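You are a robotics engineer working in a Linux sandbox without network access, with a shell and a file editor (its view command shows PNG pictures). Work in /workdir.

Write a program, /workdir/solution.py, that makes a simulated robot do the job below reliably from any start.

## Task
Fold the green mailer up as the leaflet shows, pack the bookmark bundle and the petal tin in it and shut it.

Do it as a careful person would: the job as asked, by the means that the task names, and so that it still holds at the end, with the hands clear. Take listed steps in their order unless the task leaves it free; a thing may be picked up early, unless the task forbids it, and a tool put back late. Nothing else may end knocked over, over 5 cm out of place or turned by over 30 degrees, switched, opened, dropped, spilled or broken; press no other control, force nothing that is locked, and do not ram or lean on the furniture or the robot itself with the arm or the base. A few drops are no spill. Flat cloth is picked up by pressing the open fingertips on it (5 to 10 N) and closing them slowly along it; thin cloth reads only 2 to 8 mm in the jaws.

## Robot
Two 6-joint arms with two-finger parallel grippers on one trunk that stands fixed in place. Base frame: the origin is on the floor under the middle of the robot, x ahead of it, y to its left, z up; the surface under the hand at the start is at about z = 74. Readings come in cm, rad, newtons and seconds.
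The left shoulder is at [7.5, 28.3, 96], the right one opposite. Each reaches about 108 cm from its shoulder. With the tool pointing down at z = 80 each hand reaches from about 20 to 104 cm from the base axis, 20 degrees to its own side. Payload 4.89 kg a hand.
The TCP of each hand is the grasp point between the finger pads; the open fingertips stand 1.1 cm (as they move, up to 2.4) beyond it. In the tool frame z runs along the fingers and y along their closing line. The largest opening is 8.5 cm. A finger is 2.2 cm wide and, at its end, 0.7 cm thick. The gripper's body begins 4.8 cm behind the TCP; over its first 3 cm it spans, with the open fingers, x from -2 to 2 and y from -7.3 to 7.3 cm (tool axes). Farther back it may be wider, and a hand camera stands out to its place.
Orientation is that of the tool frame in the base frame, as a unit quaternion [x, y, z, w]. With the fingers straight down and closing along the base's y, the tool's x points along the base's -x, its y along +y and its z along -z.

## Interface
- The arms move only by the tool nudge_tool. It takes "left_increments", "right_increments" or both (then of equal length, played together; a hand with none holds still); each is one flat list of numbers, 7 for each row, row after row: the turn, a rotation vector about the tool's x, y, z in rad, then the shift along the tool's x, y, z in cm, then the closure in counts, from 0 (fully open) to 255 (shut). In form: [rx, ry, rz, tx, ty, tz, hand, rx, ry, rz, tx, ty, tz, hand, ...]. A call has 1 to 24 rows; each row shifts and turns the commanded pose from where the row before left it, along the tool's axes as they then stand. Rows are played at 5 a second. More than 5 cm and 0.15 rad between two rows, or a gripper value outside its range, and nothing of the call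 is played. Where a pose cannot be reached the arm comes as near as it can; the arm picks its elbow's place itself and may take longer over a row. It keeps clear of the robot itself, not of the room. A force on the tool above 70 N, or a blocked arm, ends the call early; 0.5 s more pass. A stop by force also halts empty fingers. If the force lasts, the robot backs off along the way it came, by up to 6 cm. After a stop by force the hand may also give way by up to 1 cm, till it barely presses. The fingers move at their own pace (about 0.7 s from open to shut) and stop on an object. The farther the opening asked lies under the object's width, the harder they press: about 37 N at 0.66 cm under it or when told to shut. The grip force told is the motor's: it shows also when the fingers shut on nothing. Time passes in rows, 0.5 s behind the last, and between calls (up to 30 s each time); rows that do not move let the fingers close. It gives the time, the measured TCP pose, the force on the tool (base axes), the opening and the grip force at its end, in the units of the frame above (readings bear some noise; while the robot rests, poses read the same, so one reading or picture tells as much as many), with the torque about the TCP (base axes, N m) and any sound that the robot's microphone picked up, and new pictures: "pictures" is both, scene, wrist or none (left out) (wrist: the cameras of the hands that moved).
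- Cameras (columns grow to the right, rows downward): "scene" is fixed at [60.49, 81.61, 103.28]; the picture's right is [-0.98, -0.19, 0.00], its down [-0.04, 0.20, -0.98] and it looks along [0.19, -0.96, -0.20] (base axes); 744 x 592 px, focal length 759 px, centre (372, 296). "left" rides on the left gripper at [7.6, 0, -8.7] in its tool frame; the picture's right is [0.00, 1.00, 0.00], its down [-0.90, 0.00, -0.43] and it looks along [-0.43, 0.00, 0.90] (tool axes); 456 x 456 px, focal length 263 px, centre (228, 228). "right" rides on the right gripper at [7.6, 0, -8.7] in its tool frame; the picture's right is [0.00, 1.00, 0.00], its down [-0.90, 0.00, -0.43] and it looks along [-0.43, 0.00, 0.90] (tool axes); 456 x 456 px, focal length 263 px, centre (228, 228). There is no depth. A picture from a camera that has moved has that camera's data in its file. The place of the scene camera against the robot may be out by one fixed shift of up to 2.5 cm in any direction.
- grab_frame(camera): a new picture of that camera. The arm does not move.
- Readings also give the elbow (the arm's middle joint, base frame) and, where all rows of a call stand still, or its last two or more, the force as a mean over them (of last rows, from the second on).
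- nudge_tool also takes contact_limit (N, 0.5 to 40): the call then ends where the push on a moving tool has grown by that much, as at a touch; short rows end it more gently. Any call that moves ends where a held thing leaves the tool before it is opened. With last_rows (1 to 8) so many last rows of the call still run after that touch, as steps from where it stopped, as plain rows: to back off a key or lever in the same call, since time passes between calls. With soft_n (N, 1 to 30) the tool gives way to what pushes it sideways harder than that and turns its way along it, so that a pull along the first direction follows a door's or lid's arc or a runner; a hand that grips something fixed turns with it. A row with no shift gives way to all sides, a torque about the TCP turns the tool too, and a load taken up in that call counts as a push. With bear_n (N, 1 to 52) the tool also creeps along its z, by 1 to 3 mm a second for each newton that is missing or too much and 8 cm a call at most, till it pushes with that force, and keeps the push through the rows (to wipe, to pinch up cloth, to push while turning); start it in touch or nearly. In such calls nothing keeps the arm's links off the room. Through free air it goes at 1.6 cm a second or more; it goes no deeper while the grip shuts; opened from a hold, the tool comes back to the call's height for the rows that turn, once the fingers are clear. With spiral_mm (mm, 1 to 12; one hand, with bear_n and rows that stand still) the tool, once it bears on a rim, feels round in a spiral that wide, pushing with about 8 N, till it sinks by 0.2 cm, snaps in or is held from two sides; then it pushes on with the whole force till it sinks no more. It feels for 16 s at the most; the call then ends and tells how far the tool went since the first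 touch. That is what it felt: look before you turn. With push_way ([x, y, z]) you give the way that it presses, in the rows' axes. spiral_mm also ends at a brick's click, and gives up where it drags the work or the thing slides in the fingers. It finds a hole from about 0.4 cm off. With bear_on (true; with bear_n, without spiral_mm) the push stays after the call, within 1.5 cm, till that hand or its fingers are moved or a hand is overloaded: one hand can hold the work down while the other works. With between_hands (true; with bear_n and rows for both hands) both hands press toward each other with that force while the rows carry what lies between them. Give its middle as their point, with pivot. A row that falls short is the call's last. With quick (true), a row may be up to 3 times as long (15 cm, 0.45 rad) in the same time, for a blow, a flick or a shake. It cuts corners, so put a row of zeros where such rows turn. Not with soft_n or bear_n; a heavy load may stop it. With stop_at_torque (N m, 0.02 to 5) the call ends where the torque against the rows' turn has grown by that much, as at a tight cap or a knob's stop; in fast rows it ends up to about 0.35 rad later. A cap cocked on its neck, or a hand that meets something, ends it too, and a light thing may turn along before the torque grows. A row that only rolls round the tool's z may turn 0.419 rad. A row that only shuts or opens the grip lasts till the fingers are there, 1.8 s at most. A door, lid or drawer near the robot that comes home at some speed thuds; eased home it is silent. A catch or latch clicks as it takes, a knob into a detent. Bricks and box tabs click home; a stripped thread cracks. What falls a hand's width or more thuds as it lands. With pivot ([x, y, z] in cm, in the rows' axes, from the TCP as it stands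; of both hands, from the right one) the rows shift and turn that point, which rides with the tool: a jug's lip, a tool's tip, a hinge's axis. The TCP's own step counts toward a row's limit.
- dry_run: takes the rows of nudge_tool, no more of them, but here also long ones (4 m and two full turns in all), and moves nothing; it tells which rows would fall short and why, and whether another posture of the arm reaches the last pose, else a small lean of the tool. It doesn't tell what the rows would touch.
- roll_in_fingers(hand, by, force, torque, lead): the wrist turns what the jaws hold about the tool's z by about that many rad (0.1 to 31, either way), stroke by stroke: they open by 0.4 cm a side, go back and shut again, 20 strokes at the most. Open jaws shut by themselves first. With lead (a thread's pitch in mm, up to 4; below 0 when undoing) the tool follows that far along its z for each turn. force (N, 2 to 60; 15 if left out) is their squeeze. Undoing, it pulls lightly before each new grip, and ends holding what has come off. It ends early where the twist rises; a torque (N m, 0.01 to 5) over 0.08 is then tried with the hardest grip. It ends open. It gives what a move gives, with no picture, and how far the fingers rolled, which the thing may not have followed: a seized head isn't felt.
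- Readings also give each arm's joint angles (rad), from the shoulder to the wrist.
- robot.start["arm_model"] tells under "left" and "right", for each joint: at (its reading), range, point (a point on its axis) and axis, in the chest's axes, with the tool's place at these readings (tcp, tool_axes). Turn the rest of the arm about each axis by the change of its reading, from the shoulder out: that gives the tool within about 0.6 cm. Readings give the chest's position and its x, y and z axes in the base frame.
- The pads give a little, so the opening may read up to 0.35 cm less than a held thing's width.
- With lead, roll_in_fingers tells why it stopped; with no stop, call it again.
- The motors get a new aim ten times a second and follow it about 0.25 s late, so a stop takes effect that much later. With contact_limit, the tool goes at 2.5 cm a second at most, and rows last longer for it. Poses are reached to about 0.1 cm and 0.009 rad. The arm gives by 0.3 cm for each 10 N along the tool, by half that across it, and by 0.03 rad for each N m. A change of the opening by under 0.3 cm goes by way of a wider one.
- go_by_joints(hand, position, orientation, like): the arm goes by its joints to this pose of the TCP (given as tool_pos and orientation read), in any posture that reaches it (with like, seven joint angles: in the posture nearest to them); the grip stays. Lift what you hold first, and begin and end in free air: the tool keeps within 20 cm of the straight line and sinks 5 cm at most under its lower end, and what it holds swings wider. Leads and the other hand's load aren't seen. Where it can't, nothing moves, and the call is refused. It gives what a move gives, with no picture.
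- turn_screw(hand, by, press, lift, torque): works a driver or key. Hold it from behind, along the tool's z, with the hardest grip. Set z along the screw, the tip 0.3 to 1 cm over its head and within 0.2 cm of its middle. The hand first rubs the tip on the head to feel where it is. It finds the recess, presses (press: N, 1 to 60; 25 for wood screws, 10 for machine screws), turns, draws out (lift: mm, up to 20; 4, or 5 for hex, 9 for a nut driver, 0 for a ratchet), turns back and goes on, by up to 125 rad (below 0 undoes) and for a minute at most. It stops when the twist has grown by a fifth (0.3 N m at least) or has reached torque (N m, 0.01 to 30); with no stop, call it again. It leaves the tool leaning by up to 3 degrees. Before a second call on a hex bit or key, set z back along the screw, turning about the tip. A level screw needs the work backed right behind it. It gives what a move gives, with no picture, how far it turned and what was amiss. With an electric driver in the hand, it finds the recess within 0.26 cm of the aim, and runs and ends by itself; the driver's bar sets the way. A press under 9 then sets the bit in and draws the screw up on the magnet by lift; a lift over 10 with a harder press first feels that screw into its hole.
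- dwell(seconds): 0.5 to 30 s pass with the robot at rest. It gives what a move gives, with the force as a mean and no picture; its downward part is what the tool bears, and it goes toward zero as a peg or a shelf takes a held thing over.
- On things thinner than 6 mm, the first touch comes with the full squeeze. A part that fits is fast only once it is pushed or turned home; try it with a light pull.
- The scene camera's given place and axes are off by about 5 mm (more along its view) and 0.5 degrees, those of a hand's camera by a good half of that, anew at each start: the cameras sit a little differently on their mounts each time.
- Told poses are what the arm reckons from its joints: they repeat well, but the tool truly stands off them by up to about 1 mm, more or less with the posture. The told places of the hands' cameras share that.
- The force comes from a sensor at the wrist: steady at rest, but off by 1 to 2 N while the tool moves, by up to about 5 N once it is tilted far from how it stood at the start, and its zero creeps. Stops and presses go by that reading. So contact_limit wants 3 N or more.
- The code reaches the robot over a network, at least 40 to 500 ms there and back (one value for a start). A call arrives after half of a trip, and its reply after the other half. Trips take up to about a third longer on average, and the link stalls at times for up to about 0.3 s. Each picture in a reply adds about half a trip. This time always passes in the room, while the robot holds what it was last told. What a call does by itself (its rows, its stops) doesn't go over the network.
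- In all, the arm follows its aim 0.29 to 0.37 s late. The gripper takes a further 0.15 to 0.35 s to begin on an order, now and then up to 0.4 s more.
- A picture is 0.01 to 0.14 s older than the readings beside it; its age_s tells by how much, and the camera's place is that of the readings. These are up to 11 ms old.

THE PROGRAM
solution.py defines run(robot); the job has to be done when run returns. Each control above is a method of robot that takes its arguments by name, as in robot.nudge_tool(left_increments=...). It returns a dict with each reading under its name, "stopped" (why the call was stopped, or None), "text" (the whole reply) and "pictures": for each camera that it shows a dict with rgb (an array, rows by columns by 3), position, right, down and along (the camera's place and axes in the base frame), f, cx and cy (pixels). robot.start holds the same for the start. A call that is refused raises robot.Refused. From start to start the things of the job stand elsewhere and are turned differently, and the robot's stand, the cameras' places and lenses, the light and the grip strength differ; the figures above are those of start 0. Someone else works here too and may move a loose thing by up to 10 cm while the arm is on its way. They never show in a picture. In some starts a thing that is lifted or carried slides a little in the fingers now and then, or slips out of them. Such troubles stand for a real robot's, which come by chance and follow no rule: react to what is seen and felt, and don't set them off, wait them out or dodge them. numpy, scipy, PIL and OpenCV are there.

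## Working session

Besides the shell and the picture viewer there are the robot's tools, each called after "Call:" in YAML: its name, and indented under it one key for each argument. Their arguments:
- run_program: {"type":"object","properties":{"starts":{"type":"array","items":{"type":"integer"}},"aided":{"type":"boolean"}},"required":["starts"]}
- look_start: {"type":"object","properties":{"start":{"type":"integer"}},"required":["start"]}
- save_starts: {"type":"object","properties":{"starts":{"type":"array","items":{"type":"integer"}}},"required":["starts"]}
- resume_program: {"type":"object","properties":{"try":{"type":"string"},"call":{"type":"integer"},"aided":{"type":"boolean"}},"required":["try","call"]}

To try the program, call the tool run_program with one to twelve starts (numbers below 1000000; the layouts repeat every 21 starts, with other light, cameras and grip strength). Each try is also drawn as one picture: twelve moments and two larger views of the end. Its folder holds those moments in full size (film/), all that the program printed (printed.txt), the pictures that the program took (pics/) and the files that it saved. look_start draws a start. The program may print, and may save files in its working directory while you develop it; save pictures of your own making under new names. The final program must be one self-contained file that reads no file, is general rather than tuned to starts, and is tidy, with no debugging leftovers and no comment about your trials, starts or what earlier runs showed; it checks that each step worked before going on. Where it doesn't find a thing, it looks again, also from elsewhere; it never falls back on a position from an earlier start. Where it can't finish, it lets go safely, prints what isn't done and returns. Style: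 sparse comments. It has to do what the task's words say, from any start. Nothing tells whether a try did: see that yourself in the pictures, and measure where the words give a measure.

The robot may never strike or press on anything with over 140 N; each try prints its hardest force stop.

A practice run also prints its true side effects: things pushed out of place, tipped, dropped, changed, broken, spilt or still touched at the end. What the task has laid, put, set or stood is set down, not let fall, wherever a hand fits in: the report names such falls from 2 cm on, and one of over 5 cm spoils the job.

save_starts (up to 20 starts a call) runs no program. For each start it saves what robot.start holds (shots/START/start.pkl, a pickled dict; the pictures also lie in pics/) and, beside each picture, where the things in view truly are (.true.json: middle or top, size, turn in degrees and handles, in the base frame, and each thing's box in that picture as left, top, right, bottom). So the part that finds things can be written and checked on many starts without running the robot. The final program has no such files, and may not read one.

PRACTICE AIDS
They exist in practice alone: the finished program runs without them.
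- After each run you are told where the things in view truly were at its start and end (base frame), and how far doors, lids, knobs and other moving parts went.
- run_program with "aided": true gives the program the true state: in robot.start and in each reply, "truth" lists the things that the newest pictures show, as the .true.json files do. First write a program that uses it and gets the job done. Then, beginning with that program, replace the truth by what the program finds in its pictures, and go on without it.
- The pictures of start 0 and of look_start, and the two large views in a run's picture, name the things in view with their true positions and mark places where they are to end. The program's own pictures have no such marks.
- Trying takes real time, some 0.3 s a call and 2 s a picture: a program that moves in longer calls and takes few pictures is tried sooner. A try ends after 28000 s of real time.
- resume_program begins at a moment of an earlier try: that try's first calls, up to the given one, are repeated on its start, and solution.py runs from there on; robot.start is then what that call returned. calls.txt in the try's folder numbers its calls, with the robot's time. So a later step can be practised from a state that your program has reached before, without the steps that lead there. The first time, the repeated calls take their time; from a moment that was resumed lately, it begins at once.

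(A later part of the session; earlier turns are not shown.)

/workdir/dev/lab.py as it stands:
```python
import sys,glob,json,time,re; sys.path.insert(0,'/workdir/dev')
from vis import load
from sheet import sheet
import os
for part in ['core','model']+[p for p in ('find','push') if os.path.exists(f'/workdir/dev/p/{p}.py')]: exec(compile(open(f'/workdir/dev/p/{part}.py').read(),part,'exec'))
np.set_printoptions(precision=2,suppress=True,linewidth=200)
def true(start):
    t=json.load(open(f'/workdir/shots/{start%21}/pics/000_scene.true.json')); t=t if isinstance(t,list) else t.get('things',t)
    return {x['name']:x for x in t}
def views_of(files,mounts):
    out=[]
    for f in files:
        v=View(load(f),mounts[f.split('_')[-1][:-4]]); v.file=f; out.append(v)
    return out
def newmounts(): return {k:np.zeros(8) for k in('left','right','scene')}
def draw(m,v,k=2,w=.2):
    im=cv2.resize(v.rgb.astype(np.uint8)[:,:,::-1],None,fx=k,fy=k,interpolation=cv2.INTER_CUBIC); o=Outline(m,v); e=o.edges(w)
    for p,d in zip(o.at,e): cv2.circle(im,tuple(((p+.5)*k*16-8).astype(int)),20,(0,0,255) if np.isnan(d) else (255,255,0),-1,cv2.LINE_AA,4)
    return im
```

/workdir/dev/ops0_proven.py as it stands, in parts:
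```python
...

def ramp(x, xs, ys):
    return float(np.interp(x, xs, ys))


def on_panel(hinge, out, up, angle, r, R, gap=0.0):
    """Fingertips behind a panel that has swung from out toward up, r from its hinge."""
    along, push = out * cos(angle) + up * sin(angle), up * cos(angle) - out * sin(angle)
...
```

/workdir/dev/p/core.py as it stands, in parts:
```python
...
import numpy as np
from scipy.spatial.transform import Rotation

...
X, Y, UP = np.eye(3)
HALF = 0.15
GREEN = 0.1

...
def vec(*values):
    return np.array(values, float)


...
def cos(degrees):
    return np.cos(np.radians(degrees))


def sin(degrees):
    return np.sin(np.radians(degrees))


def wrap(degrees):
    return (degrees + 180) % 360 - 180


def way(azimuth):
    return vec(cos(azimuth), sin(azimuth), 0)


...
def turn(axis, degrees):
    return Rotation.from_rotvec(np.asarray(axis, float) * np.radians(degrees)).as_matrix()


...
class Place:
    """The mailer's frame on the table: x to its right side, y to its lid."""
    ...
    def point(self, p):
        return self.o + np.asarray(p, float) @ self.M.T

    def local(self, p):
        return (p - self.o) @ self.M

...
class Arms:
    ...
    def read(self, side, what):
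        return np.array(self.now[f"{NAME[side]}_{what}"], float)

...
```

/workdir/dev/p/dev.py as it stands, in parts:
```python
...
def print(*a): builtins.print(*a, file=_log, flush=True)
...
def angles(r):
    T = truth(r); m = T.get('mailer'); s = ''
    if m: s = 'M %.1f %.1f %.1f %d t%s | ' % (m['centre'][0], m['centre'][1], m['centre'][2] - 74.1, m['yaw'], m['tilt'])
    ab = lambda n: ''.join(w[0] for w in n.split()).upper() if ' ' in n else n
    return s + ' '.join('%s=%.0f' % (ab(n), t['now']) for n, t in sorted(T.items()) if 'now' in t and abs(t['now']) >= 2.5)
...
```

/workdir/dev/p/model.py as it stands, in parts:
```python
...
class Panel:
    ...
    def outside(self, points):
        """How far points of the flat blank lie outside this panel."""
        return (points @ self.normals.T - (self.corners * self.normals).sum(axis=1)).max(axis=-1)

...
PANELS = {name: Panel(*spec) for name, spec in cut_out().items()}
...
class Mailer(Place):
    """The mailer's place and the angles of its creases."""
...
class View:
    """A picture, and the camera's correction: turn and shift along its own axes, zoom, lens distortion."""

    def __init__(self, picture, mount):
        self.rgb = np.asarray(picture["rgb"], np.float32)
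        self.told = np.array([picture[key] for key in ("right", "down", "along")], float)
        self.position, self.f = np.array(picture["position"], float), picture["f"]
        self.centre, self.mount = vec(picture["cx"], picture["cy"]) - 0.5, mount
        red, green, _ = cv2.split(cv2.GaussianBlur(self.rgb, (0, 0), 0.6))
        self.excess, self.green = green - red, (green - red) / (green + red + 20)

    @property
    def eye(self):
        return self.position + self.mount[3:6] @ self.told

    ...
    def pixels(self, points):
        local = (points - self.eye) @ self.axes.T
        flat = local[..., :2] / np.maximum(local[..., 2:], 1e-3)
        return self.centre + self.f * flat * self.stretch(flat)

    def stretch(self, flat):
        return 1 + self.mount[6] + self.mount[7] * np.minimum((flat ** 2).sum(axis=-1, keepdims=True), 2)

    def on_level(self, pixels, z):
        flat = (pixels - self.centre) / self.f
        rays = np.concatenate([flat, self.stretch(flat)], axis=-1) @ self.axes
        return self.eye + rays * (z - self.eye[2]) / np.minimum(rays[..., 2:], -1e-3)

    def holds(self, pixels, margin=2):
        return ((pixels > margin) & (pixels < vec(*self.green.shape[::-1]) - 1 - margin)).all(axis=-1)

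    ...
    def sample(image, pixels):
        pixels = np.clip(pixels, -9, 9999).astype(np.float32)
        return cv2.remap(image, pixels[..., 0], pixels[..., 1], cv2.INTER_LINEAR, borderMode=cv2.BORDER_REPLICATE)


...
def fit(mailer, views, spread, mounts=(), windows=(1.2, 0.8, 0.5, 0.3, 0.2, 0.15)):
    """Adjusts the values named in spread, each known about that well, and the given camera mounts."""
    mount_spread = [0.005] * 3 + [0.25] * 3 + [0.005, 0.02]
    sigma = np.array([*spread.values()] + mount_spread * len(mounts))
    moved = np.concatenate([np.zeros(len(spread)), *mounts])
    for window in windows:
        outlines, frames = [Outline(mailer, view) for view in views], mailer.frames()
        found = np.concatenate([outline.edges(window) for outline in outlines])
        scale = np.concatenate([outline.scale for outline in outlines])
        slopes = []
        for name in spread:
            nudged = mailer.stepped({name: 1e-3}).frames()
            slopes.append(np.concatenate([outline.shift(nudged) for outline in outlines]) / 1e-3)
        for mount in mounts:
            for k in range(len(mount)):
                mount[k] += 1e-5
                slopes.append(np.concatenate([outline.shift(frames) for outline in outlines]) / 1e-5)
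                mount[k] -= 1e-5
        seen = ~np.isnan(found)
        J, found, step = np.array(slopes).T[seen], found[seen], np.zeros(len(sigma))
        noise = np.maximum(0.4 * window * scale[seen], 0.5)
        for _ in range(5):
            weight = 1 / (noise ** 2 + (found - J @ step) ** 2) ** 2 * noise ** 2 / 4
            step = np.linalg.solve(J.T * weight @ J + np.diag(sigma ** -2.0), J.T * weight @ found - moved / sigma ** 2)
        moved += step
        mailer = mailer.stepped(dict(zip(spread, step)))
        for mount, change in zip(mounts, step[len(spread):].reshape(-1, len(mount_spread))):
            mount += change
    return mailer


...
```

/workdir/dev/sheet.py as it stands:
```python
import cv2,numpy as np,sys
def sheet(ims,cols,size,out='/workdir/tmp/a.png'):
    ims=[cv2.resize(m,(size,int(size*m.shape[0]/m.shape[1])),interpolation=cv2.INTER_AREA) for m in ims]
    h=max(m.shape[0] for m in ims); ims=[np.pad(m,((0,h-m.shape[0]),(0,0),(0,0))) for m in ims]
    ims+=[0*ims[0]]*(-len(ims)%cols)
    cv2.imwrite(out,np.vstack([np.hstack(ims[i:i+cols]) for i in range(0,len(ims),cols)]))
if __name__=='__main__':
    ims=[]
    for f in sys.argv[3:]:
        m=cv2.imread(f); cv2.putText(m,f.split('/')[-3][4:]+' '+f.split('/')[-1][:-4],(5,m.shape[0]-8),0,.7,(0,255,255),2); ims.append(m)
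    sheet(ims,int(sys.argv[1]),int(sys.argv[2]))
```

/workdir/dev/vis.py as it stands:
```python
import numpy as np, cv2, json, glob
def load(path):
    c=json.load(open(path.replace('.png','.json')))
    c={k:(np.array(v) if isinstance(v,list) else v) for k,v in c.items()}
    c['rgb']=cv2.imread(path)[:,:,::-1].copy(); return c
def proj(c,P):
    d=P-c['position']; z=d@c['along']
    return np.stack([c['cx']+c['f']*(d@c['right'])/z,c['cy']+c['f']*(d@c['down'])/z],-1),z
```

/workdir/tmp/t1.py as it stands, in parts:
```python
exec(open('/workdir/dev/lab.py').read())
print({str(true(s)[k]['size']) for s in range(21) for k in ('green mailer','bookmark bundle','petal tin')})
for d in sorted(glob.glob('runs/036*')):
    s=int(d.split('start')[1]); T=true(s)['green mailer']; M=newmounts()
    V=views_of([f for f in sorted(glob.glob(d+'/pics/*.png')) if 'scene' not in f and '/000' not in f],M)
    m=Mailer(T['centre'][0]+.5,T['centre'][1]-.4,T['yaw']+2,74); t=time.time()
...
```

```bash
cd /workdir; python3 - <<'EOF'
p='/workdir/dev/p/model.py'; s=open(p).read()
s=s.replace('''"""A picture, and the camera's correction: turn and shift along its own axes, zoom, lens distortion."""''','''"""The part of a hand's picture that its fingers leave free. mount corrects the camera's turn and place."""''')
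s=s.replace('''        flat = local[..., :2] / np.maximum(local[..., 2:], 1e-3)
        return self.centre + self.f * flat * self.stretch(flat)

    def stretch(self, flat):
        return 1 + self.mount[6] + self.mount[7] * np.minimum((flat ** 2).sum(axis=-1, keepdims=True), 2)
''','''        return self.centre + self.f * local[..., :2] / np.maximum(local[..., 2:], 1e-3)
''')
s=s.replace('''        flat = (pixels - self.centre) / self.f
        rays = np.concatenate([flat, self.stretch(flat)], axis=-1) @ self.axes
''','''        rays = np.append((pixel - self.centre) / self.f, 1) @ self.axes
''').replace("def on_level(self, pixels, z)","def on_level(self, pixel, z)").replace("np.minimum(rays[..., 2:], -1e-3)","min(rays[2], -1e-3)").replace("rays = np.append","ray = np.append").replace("self.eye + rays * (z - self.eye[2]) / min(rays[2]","self.eye + ray * (z - self.eye[2]) / min(ray[2]")
s=s.replace(" + [0.005, 0.02]","").replace("self.mount[3:6]","self.mount[3:]").replace("range(len(mount))","range(6)").replace("reshape(-1, len(mount_spread))","reshape(-1, 6)")
s=s.replace('''        self.rgb = np.asarray(picture["rgb"], np.float32)
''','''        self.rgb = np.asarray(picture["rgb"], np.float32)[:int(picture["cy"] + 0.08 * picture["f"])]
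''')
s=s.replace('''        red, green, _ = cv2.split(cv2.GaussianBlur(self.rgb, (0, 0), 0.6))
        self.excess, self.green = green - red, (green - red) / (green + red + 20)
''','''        red, green, blue = cv2.split(cv2.GaussianBlur(self.rgb, (0, 0), 0.6))
        self.excess, self.green = green - red, (green - red) / (green + red + 20)
        self.pink = (np.minimum(red - green, 2 * (blue - green) + 50)) / (red + green + 20)
        self.white, self.light = np.log(blue + 10), np.log(red + green + 20)
''')
s=s.replace('''        pixels = np.clip(pixels, -9, 9999).astype(np.float32)
        return cv2.remap(image, pixels[..., 0], pixels[..., 1], cv2.INTER_LINEAR, borderMode=cv2.BORDER_REPLICATE)
''','''        return ndimage.map_coordinates(image, [pixels[..., 1], pixels[..., 0]], order=1, mode="nearest")

    def at(self, image, points):
        """The image's values at points of the room, NaN where they are out of view."""
        pixels = self.pixels(points)
        return np.where(self.holds(pixels), self.sample(image, pixels), np.nan)
''')
open(p,'w').write(s)
p='/workdir/dev/p/core.py'; s=open(p).read()
s=s.replace("from scipy.spatial.transform","from scipy import ndimage\nfrom scipy.spatial.transform")
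s=s.replace('''def way(azimuth):
    return vec(cos(azimuth), sin(azimuth), 0)''','''def ramp(x, xs, ys):
    return float(np.interp(x, xs, ys))


def way(azimuth):
    return np.stack([cos(azimuth), sin(azimuth), 0 * azimuth], axis=-1)''')
open(p,'w').write(s)
EOF
sed -i 's/np.zeros(8)/np.zeros(6)/' dev/lab.py
cat > dev/p/find.py <<'EOF'


def grid(xs, ys, z):
    return np.stack(np.meshgrid(xs, ys, [z], indexing="ij"), axis=-1)[:, :, 0]


def off_blank(points):
    """How far points of the mailer's frame lie outside the flat blank."""
    return np.min([panel.outside(points) for panel in PANELS.values()], axis=0)


def green_map(views, z):
    """Cells of 1 cm on the table's level: 1 where the views show green, -1 where not, 0 where none shows it."""
    cells = grid(np.arange(10, 140), np.arange(-110, 110), z)
    votes = sum(np.nan_to_num(np.sign(view.at(view.green, cells) - GREEN)) for view in views)
    return cells, np.sign(votes).astype(np.float32)


def find_blank(views, z):
    cells, green = green_map(views, z + 2 * HALF)
    around = grid(np.arange(-31, 32), np.arange(-31, 32), 0)
    found = []
    for yaw in range(0, 360, 6):
        off = off_blank(around @ turn(UP, yaw))
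        shape = np.select([off < 0.1, off < 3], [1.0, -1.0]).astype(np.float32)
        likeness = cv2.filter2D(green, -1, shape, borderType=cv2.BORDER_CONSTANT) / np.abs(shape).sum()
        found.append((likeness.max(), *cells.reshape(-1, 3)[likeness.argmax(), :2], yaw))
    likeness, x, y, yaw = max(found)
    if likeness < 0.45:
        return None
    return fit(Mailer(x, y, wrap(yaw), z), views, dict(x=3, y=3, yaw=10), windows=(2, 1.2, 0.8, 0.5, 0.4))


def find_leaflet(views, blank, things):
    """Cells of the table that are near the leaflet's green drawings."""
    cells, green = green_map(views, blank.o[2])
    drawn = (green > 0) & (off_blank(blank.local(cells)) > 3)
    for thing in things:
        drawn &= np.linalg.norm(cells - thing, axis=-1) > 9
    drawn = ndimage.binary_opening(drawn, np.ones((3, 3)))
    return cells[ndimage.binary_dilation(drawn, iterations=5) & ~ndimage.binary_dilation(drawn, iterations=4)]


def find_table_edge(views, blank):
    """The table's near edge as a place whose y points into the table, and how far it runs along x."""
    def brightening(inward, offset):
        foot = way(inward)[..., None, :] * offset[..., None, None] + blank.o[2] * UP
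        points = foot + way(inward - 90)[..., None, :] * along[:, None]
        step = 0.7 * way(inward)[..., None, :]
        seen = [np.where(view.at(view.green, points + step) < GREEN,
                         view.at(view.light, points + step) - view.at(view.light, points - step), np.nan)
                for view in views]
        return np.nan_to_num(np.fmax.reduce(np.clip(seen, -0.1, 0.5)))

    along, inward, offset = np.arange(-100.0, 100, 4), 0, 55
    for turns, shifts in ((np.arange(-64, 65, 1.0), np.arange(-35, 35, 1.0)), (np.arange(-1, 1, 0.1),) * 2):
        inward, offset = np.meshgrid(inward + turns, offset + shifts)
        score = brightening(inward, offset).sum(axis=-1)
        score[(way(inward) * blank.o).sum(axis=-1) < offset] = 0
        best = score >= 0.98 * score.max()
        inward, offset = np.median(inward[best]), np.median(offset[best])
    if score.max() < 2:
        return None
    along = np.arange(-100.0, 100)
    stretch = along[ndimage.median_filter(brightening(inward, offset), 9) > 0.2]
    return Place(*(offset * way(inward))[:2], inward - 90, blank.o[2]), (stretch.min(), stretch.max())


class Thing:
    """Something to pack: white on top, with a pink flower that far from its middle."""

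    def __init__(self, name, length, width, height, flower):
        self.name, self.length, self.width, self.height, self.flower = name, length, width, height, flower
        self.round = length == width
        if self.round:
            self.normals = way(np.arange(0, 360, 12.0))
            self.rim = self.normals * (width / 2 - 0.2)
        else:
            sides = [(x * X + s * width / 2 * Y, s * Y) for s in (-1, 1) for x in np.arange(-6, 6.1, 0.8) if abs(x) > 1.5]
            ends = [(s * length / 2 * X + y * Y, s * X) for s in (-1, 1) for y in np.arange(-1.75, 1.8, 0.5)]
            self.rim, self.normals = map(np.array, zip(*sides, *ends))
        self.place = None

    def likeness(self, view, centres, yaw, widths):
        M = turn(UP, yaw)
        inner, outer = (view.at(view.white, centres[:, None, None] + (self.rim + s * widths[:, None, None] * self.normals) @ M.T)
                        for s in (-1, 1))
        return np.nan_to_num(np.clip(inner - outer, -0.1, 0.25)).mean(axis=(1, 2)) / 0.25

    def match(self, view, flower):
        """The likeliest place of this thing round a flower, and its likeness from 0 to 1."""
        def best_of(candidates, span, widths):
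            shifts = grid(np.linspace(-span, span, 11), np.linspace(-span, span, 11), 0).reshape(-1, 3)
            scores = [(self.likeness(view, centre + shifts, yaw, widths), centre, yaw) for centre, yaw in candidates]
            score, centre, yaw = max(scores, key=lambda entry: entry[0].max())
            return score.max(), centre + shifts[score.argmax()], yaw

        yaws = [0] if self.round else np.arange(0, 360, 5.0)
        _, centre, yaw = best_of([(flower - self.flower * way(yaw), yaw) for yaw in yaws], 1.5, vec(0.5))
        yaws = [0] if self.round else yaw + np.arange(-4, 4.1)
        return best_of([(centre, yaw) for yaw in yaws], 0.5, vec(0.15, 0.3, 0.5))


def find_thing(thing, kinds, views, z):
    """Where the thing lies on a surface at height z, or None."""
    found = []
    for view in views:
        spots, count = ndimage.label(ndimage.binary_closing(view.pink > PINK, iterations=2))
        for row, column in ndimage.center_of_mass(spots > 0, spots, range(1, count + 1))[:12]:
            flower = view.on_level(vec(column, row), z + thing.height)
            matches = {kind: kind.match(view, flower) for kind in kinds}
            score, centre, yaw = matches[thing]
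            if score > 0.5 and score >= max(match[0] for match in matches.values()):
                found.append((score, centre[0], centre[1], yaw))
    return Place(*max(found)[1:], z) if found else None
EOF
sed -i 's/^GREEN = 0.1/GREEN, PINK = 0.1, 0.2/' dev/p/core.py
cat > tmp/t2.py <<'EOF'
exec(open('/workdir/dev/lab.py').read())
K=[Thing('bookmark bundle',13,4.5,1.7,3.9),Thing('petal tin',5.2,5.2,1.9,0)]
for d in sorted(glob.glob('runs/036*')):
    s=int(d.split('start')[1]); TT=true(s); T=TT['green mailer']; M=newmounts()
    V=views_of([f for f in sorted(glob.glob(d+'/pics/*.png')) if 'scene' not in f and '/000' not in f],M)
    t=time.time(); m=find_blank(V[:2],74); t1=time.time()
    e=find_table_edge(V[:2],m); t2=time.time()
    L=find_leaflet(V[:2],m,[np.array(TT[k.name]['centre']) for k in K])
    print(s,np.r_[m.o[:2]-T['centre'][:2],wrap(m.yaw-T['yaw'])],'edge',e and (e[0].o[:2],round(e[0].yaw,1),e[1]),'leaf',len(L) and (L[:,0].min(),L[:,1].min(),L[:,1].max()),'%.1f %.1f'%(t1-t,t2-t1))
    for k in K:
        out=[]
        for v in V:
            c=np.array(TT[k.name]['centre']); inv=v.holds(v.pixels(c),15)
            spots,count=ndimage.label(ndimage.binary_closing(v.pink>PINK,iterations=2))
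            p=find_thing(k,K,[v],74)
            if p is None:
                if inv: out.append('MISS(%s,%d)'%(v.file[-13:-4],count))
            else:
                fl=p.point(vec(k.flower,0,k.height)); 
                out.append('%.1f/%s(%.2f|%.2f)n%d'%(np.linalg.norm(p.o[:2]-c[:2]),'' if k.round else '%.0f'%(wrap(2*(p.yaw-TT[k.name]['yaw']))/2),k.match(v,fl)[0],K[1-K.index(k)].match(v,fl)[0],count))
        print('    ',k.name[:5],*out)
EOF
python3 tmp/t2.py 2>&1 | sed 's/np.float64//g'
```

```text
21 [ 0.25 -0.07  0.09] edge (array([60.  ,  0.63]), (-89.4), ((-54.0), (56.0))) leaf 0 1.5 1.0
     bookm 0.2/0(1.00|0.64)n3 0.7/-1(1.00|0.64)n2 0.1/1(0.99|0.63)n4 0.1/0(1.00|0.61)n3
     petal 0.5/(0.99|0.48)n1 0.4/(1.00|0.48)n2 0.2/(1.00|0.48)n1 0.3/(1.00|0.50)n4
23 [-0.34  0.16  0.14] edge (array([64.4 , -0.22]), (-90.2), ((-58.0), (57.0))) leaf 0 0.7 0.5
     bookm 0.4/0(0.99|0.60)n2
     petal 0.4/(1.00|0.55)n2 0.5/(0.76|0.47)n1 0.3/(1.00|0.56)n1 0.7/(0.71|0.46)n1
24 [0.1  0.11 0.12] edge (array([59.8 ,  0.42]), (-89.6), ((-49.0), (56.0))) leaf 0 0.8 0.5
     bookm 0.3/0(1.00|0.63)n6 0.2/0(0.95|0.62)n1
     petal 0.1/(1.00|0.54)n1 0.1/(1.00|0.48)n1 0.1/(1.00|0.49)n1 0.7/(1.00|0.46)n1
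28 [-0.19 -0.26  0.43] edge (array([ 42.87, -42.12]), (-134.5), ((-69.0), (-16.0))) leaf ((88.0), (-81.0), (-69.0)) 0.8 0.5
     bookm MISS(002_right,0)
     petal 0.6/(1.00|0.44)n1
29 [ 0.47 -0.2   0.43] edge (array([60.2 ,  0.63]), (-89.4), ((-49.0), (56.0))) leaf 0 0.8 0.5
     bookm 0.2/1(0.97|0.61)n2 0.2/0(0.96|0.61)n1
     petal MISS(001_right,15) MISS(003_right,21) MISS(006_right,15) 0.5/(0.76|0.33)n8
31 [ 0.23  0.62 -0.3 ] edge (array([64.5 , -0.34]), (-90.3), ((-56.0), (57.0))) leaf 0 0.8 0.5
     bookm 0.6/0(0.98|0.63)n4 0.6/0(0.71|0.64)n3 0.6/0(0.68|0.58)n2 0.5/0(1.00|0.60)n2
     petal 0.5/(0.75|0.37)n1 0.2/(1.00|0.46)n1
37 [0.33 0.13 0.49] edge (array([64.9 ,  0.11]), (-89.9), ((-54.0), (58.0))) leaf 0 0.8 0.5
     bookm 0.3/0(1.00|0.60)n1
     petal 0.3/(1.00|0.44)n1
38 [-0.07  0.22  0.57] edge (array([59.6 ,  0.62]), (-89.4), ((-53.0), (56.0))) leaf 0 0.7 0.4
     bookm 0.3/-3(0.73|0.63)n3 0.3/0(1.00|0.61)n2
     petal 0.3/(1.00|0.48)n1
```

```bash
cd /workdir; ls; ls dev dev/p; cat dev/p/core.py
```

```text
__pycache__
dev
pics
runs
shots
solution.py
start0
tmp
dev:
base0.py
lab.py
last
mk
mock.py
ops0_proven.py
p
sheet.py
vis.py

dev/p:
core.py
dev.py
find.py
model.py
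ops0.py
import cv2
import numpy as np
from scipy import ndimage
from scipy.spatial.transform import Rotation

TABLE = 74.0
TIP = 2.4
FULL = 8.53
RIGHT, LEFT = 1, -1
NAME = {RIGHT: "right", LEFT: "left"}
X, Y, UP = np.eye(3)
HALF = 0.15
GREEN, PINK = 0.1, 0.2


class Trouble(Exception):
    pass


def vec(*values):
    return np.array(values, float)


def unit(v):
    return v / np.linalg.norm(v)


def cos(degrees):
    return np.cos(np.radians(degrees))


def sin(degrees):
    return np.sin(np.radians(degrees))


def wrap(degrees):
    return (degrees + 180) % 360 - 180


def ramp(x, xs, ys):
    return float(np.interp(x, xs, ys))


def way(azimuth):
    return np.stack([cos(azimuth), sin(azimuth), 0 * azimuth], axis=-1)


def azimuth(v):
    return np.degrees(np.arctan2(v[1], v[0]))


def turn(axis, degrees):
    return Rotation.from_rotvec(np.asarray(axis, float) * np.radians(degrees)).as_matrix()


def attitude(camera, lean=0.0, toward=0.0):
    """Fingers down, the hand's camera on the given side, the wrist leaning toward an azimuth."""
    return turn(way(toward + 90), lean) @ turn(UP, camera) @ np.diag([1.0, -1.0, -1.0])


def reach_of_fingers(gap):
    """How far the fingertips stand behind their place when shut."""
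    return np.sqrt(5.715 ** 2 - (gap / 2 - 0.55) ** 2) - 5.69


class Pose:
    """Where the ends of the shut fingers are, the tool's axes, and the opening."""

    def __init__(self, p, R, gap=0.0):
        self.p, self.R, self.gap = np.asarray(p, float), R, gap

    @property
    def tcp(self):
        return self.p - TIP * self.R[:, 2]

    def moved(self, shift):
        return Pose(self.p + shift, self.R, self.gap)

    def raised(self, height):
        return self.moved(UP * height)

    def backed(self, length):
        return self.moved(-length * self.R[:, 2])

    def opened(self, gap):
        return Pose(self.p, self.R, gap)

    def turned(self, R, about):
        return Pose(about + R @ (self.p - about), R @ self.R, self.gap)


def touching(point, push, R, gap=0.0):
    """The pose in which the fingertips, pushing along push, just touch a face at point."""
    n = R.T @ unit(push)
    ahead = reach_of_fingers(gap)
    corners = [vec(x, y * (gap / 2 + thick), ahead - back)
               for x in (-1, 1) for y in (-1, 1) for thick, back in ((0.6, 0.05), (1.2, 0.7))]
    lead = max(c @ n for c in corners)
    return Pose(point - lead * unit(push), R, gap)


class Place:
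    """The mailer's frame on the table: x to its right side, y to its lid."""

    def __init__(self, x, y, yaw, z=TABLE):
        self.o, self.yaw, self.M = vec(x, y, z), yaw, turn(UP, yaw)

    def point(self, p):
        return self.o + np.asarray(p, float) @ self.M.T

    def local(self, p):
        return (p - self.o) @ self.M

    def pose(self, pose, side=RIGHT):
        """A pose of this frame in the base frame; mirrored for the left side."""
        mirror = np.diag([side, 1.0, 1.0])
        return Pose(self.point(mirror @ pose.p), self.M @ mirror @ pose.R @ np.diag([1.0, side, 1.0]), pose.gap)

    def path(self, poses, side=RIGHT):
        return [self.pose(pose, side) for pose in poses]


class Arms:
    def __init__(self, robot):
        self.robot, self.now = robot, robot.start
        self.aim = {side: self.measured(side, FULL) for side in NAME}

    def read(self, side, what):
        return np.array(self.now[f"{NAME[side]}_{what}"], float)

    def measured(self, side, gap=None):
        R = Rotation.from_quat(self.read(side, "orientation")).as_matrix()
        return Pose(self.read(side, "tool_pos") + TIP * R[:, 2], R, self.gap(side) if gap is None else gap)

    def gap(self, side):
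        return float(self.read(side, "finger_gap"))

    def force(self, side):
        return self.read(side, "wrist_force")

    @staticmethod
    def lean_and_heading(side, pose):
        """The heading is counted so that the wrist's last joint never has to pass its stop."""
        up = -pose.R[:, 2]
        axis = np.cross(UP, up)
        lean = axis / max(np.linalg.norm(axis), 1e-9) * np.arccos(np.clip(up[2], -1, 1))
        heading = azimuth(Rotation.from_rotvec(-lean).apply(pose.R[:, 0]))
        out = pose.p + 26.6 * up - vec(6, -42 * side, 0)
        middle = azimuth(out) - side * np.degrees(np.arcsin(13.3 / max(np.hypot(*out[:2]), 20))) + 180
        return lean, middle + wrap(heading - middle)

    def steps(self, side, path, stride, swing):
        out, a = [], self.aim[side]
        for b in path:
            (lean_a, head_a), (lean_b, head_b) = self.lean_and_heading(side, a), self.lean_and_heading(side, b)
            if abs(wrap(head_b - head_a)) < 20:
                head_b = head_a + wrap(head_b - head_a)
            angle = np.hypot(np.linalg.norm(lean_b - lean_a), np.radians(head_b - head_a))
            n = max(1, int(np.ceil(max(np.linalg.norm(b.p - a.p) / stride, angle / swing) - 1e-6)))
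            for t in np.arange(1, n + 1) / n:
                R = Rotation.from_rotvec(lean_a + t * (lean_b - lean_a)).as_matrix()
                out.append(Pose(a.p + t * (b.p - a.p), R @ attitude(head_a + t * (head_b - head_a)), b.gap))
            a = b
        return out

    def rows(self, side, steps):
        out, a = [], self.aim[side]
        for b in steps:
            out += [*Rotation.from_matrix(a.R.T @ b.R).as_rotvec(), *(a.R.T @ (b.tcp - a.tcp)),
                    round(255 * np.clip(1 - b.gap / FULL, 0, 1))]
            a = b
        return [float(v) for v in out]

    def play(self, paths, speed=18.0, swing=0.12, **options):
        """Moves the hands along their paths together. Gives why it was stopped, if it was."""
        plan = {side: self.steps(side, path, speed / 5, swing) for side, path in paths.items()}
        n = max(map(len, plan.values()))
        plan = {side: steps + steps[-1:] * (n - len(steps)) for side, steps in plan.items()}
        for i in range(0, n, 24):
            part = {side: steps[i:i + 24] for side, steps in plan.items()}
            rows = {f"{NAME[side]}_increments": self.rows(side, steps) for side, steps in part.items()}
            self.now = self.robot.nudge_tool(**rows, **options)
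            why = self.now["stopped"]
            self.aim.update({side: steps[-1] for side, steps in part.items()})
            if why:
                self.aim = {side: self.measured(side, aim.gap) for side, aim in self.aim.items()}
                return why
        return None

    def go(self, side, *path, **options):
        return self.play({side: list(path)}, **options)
```

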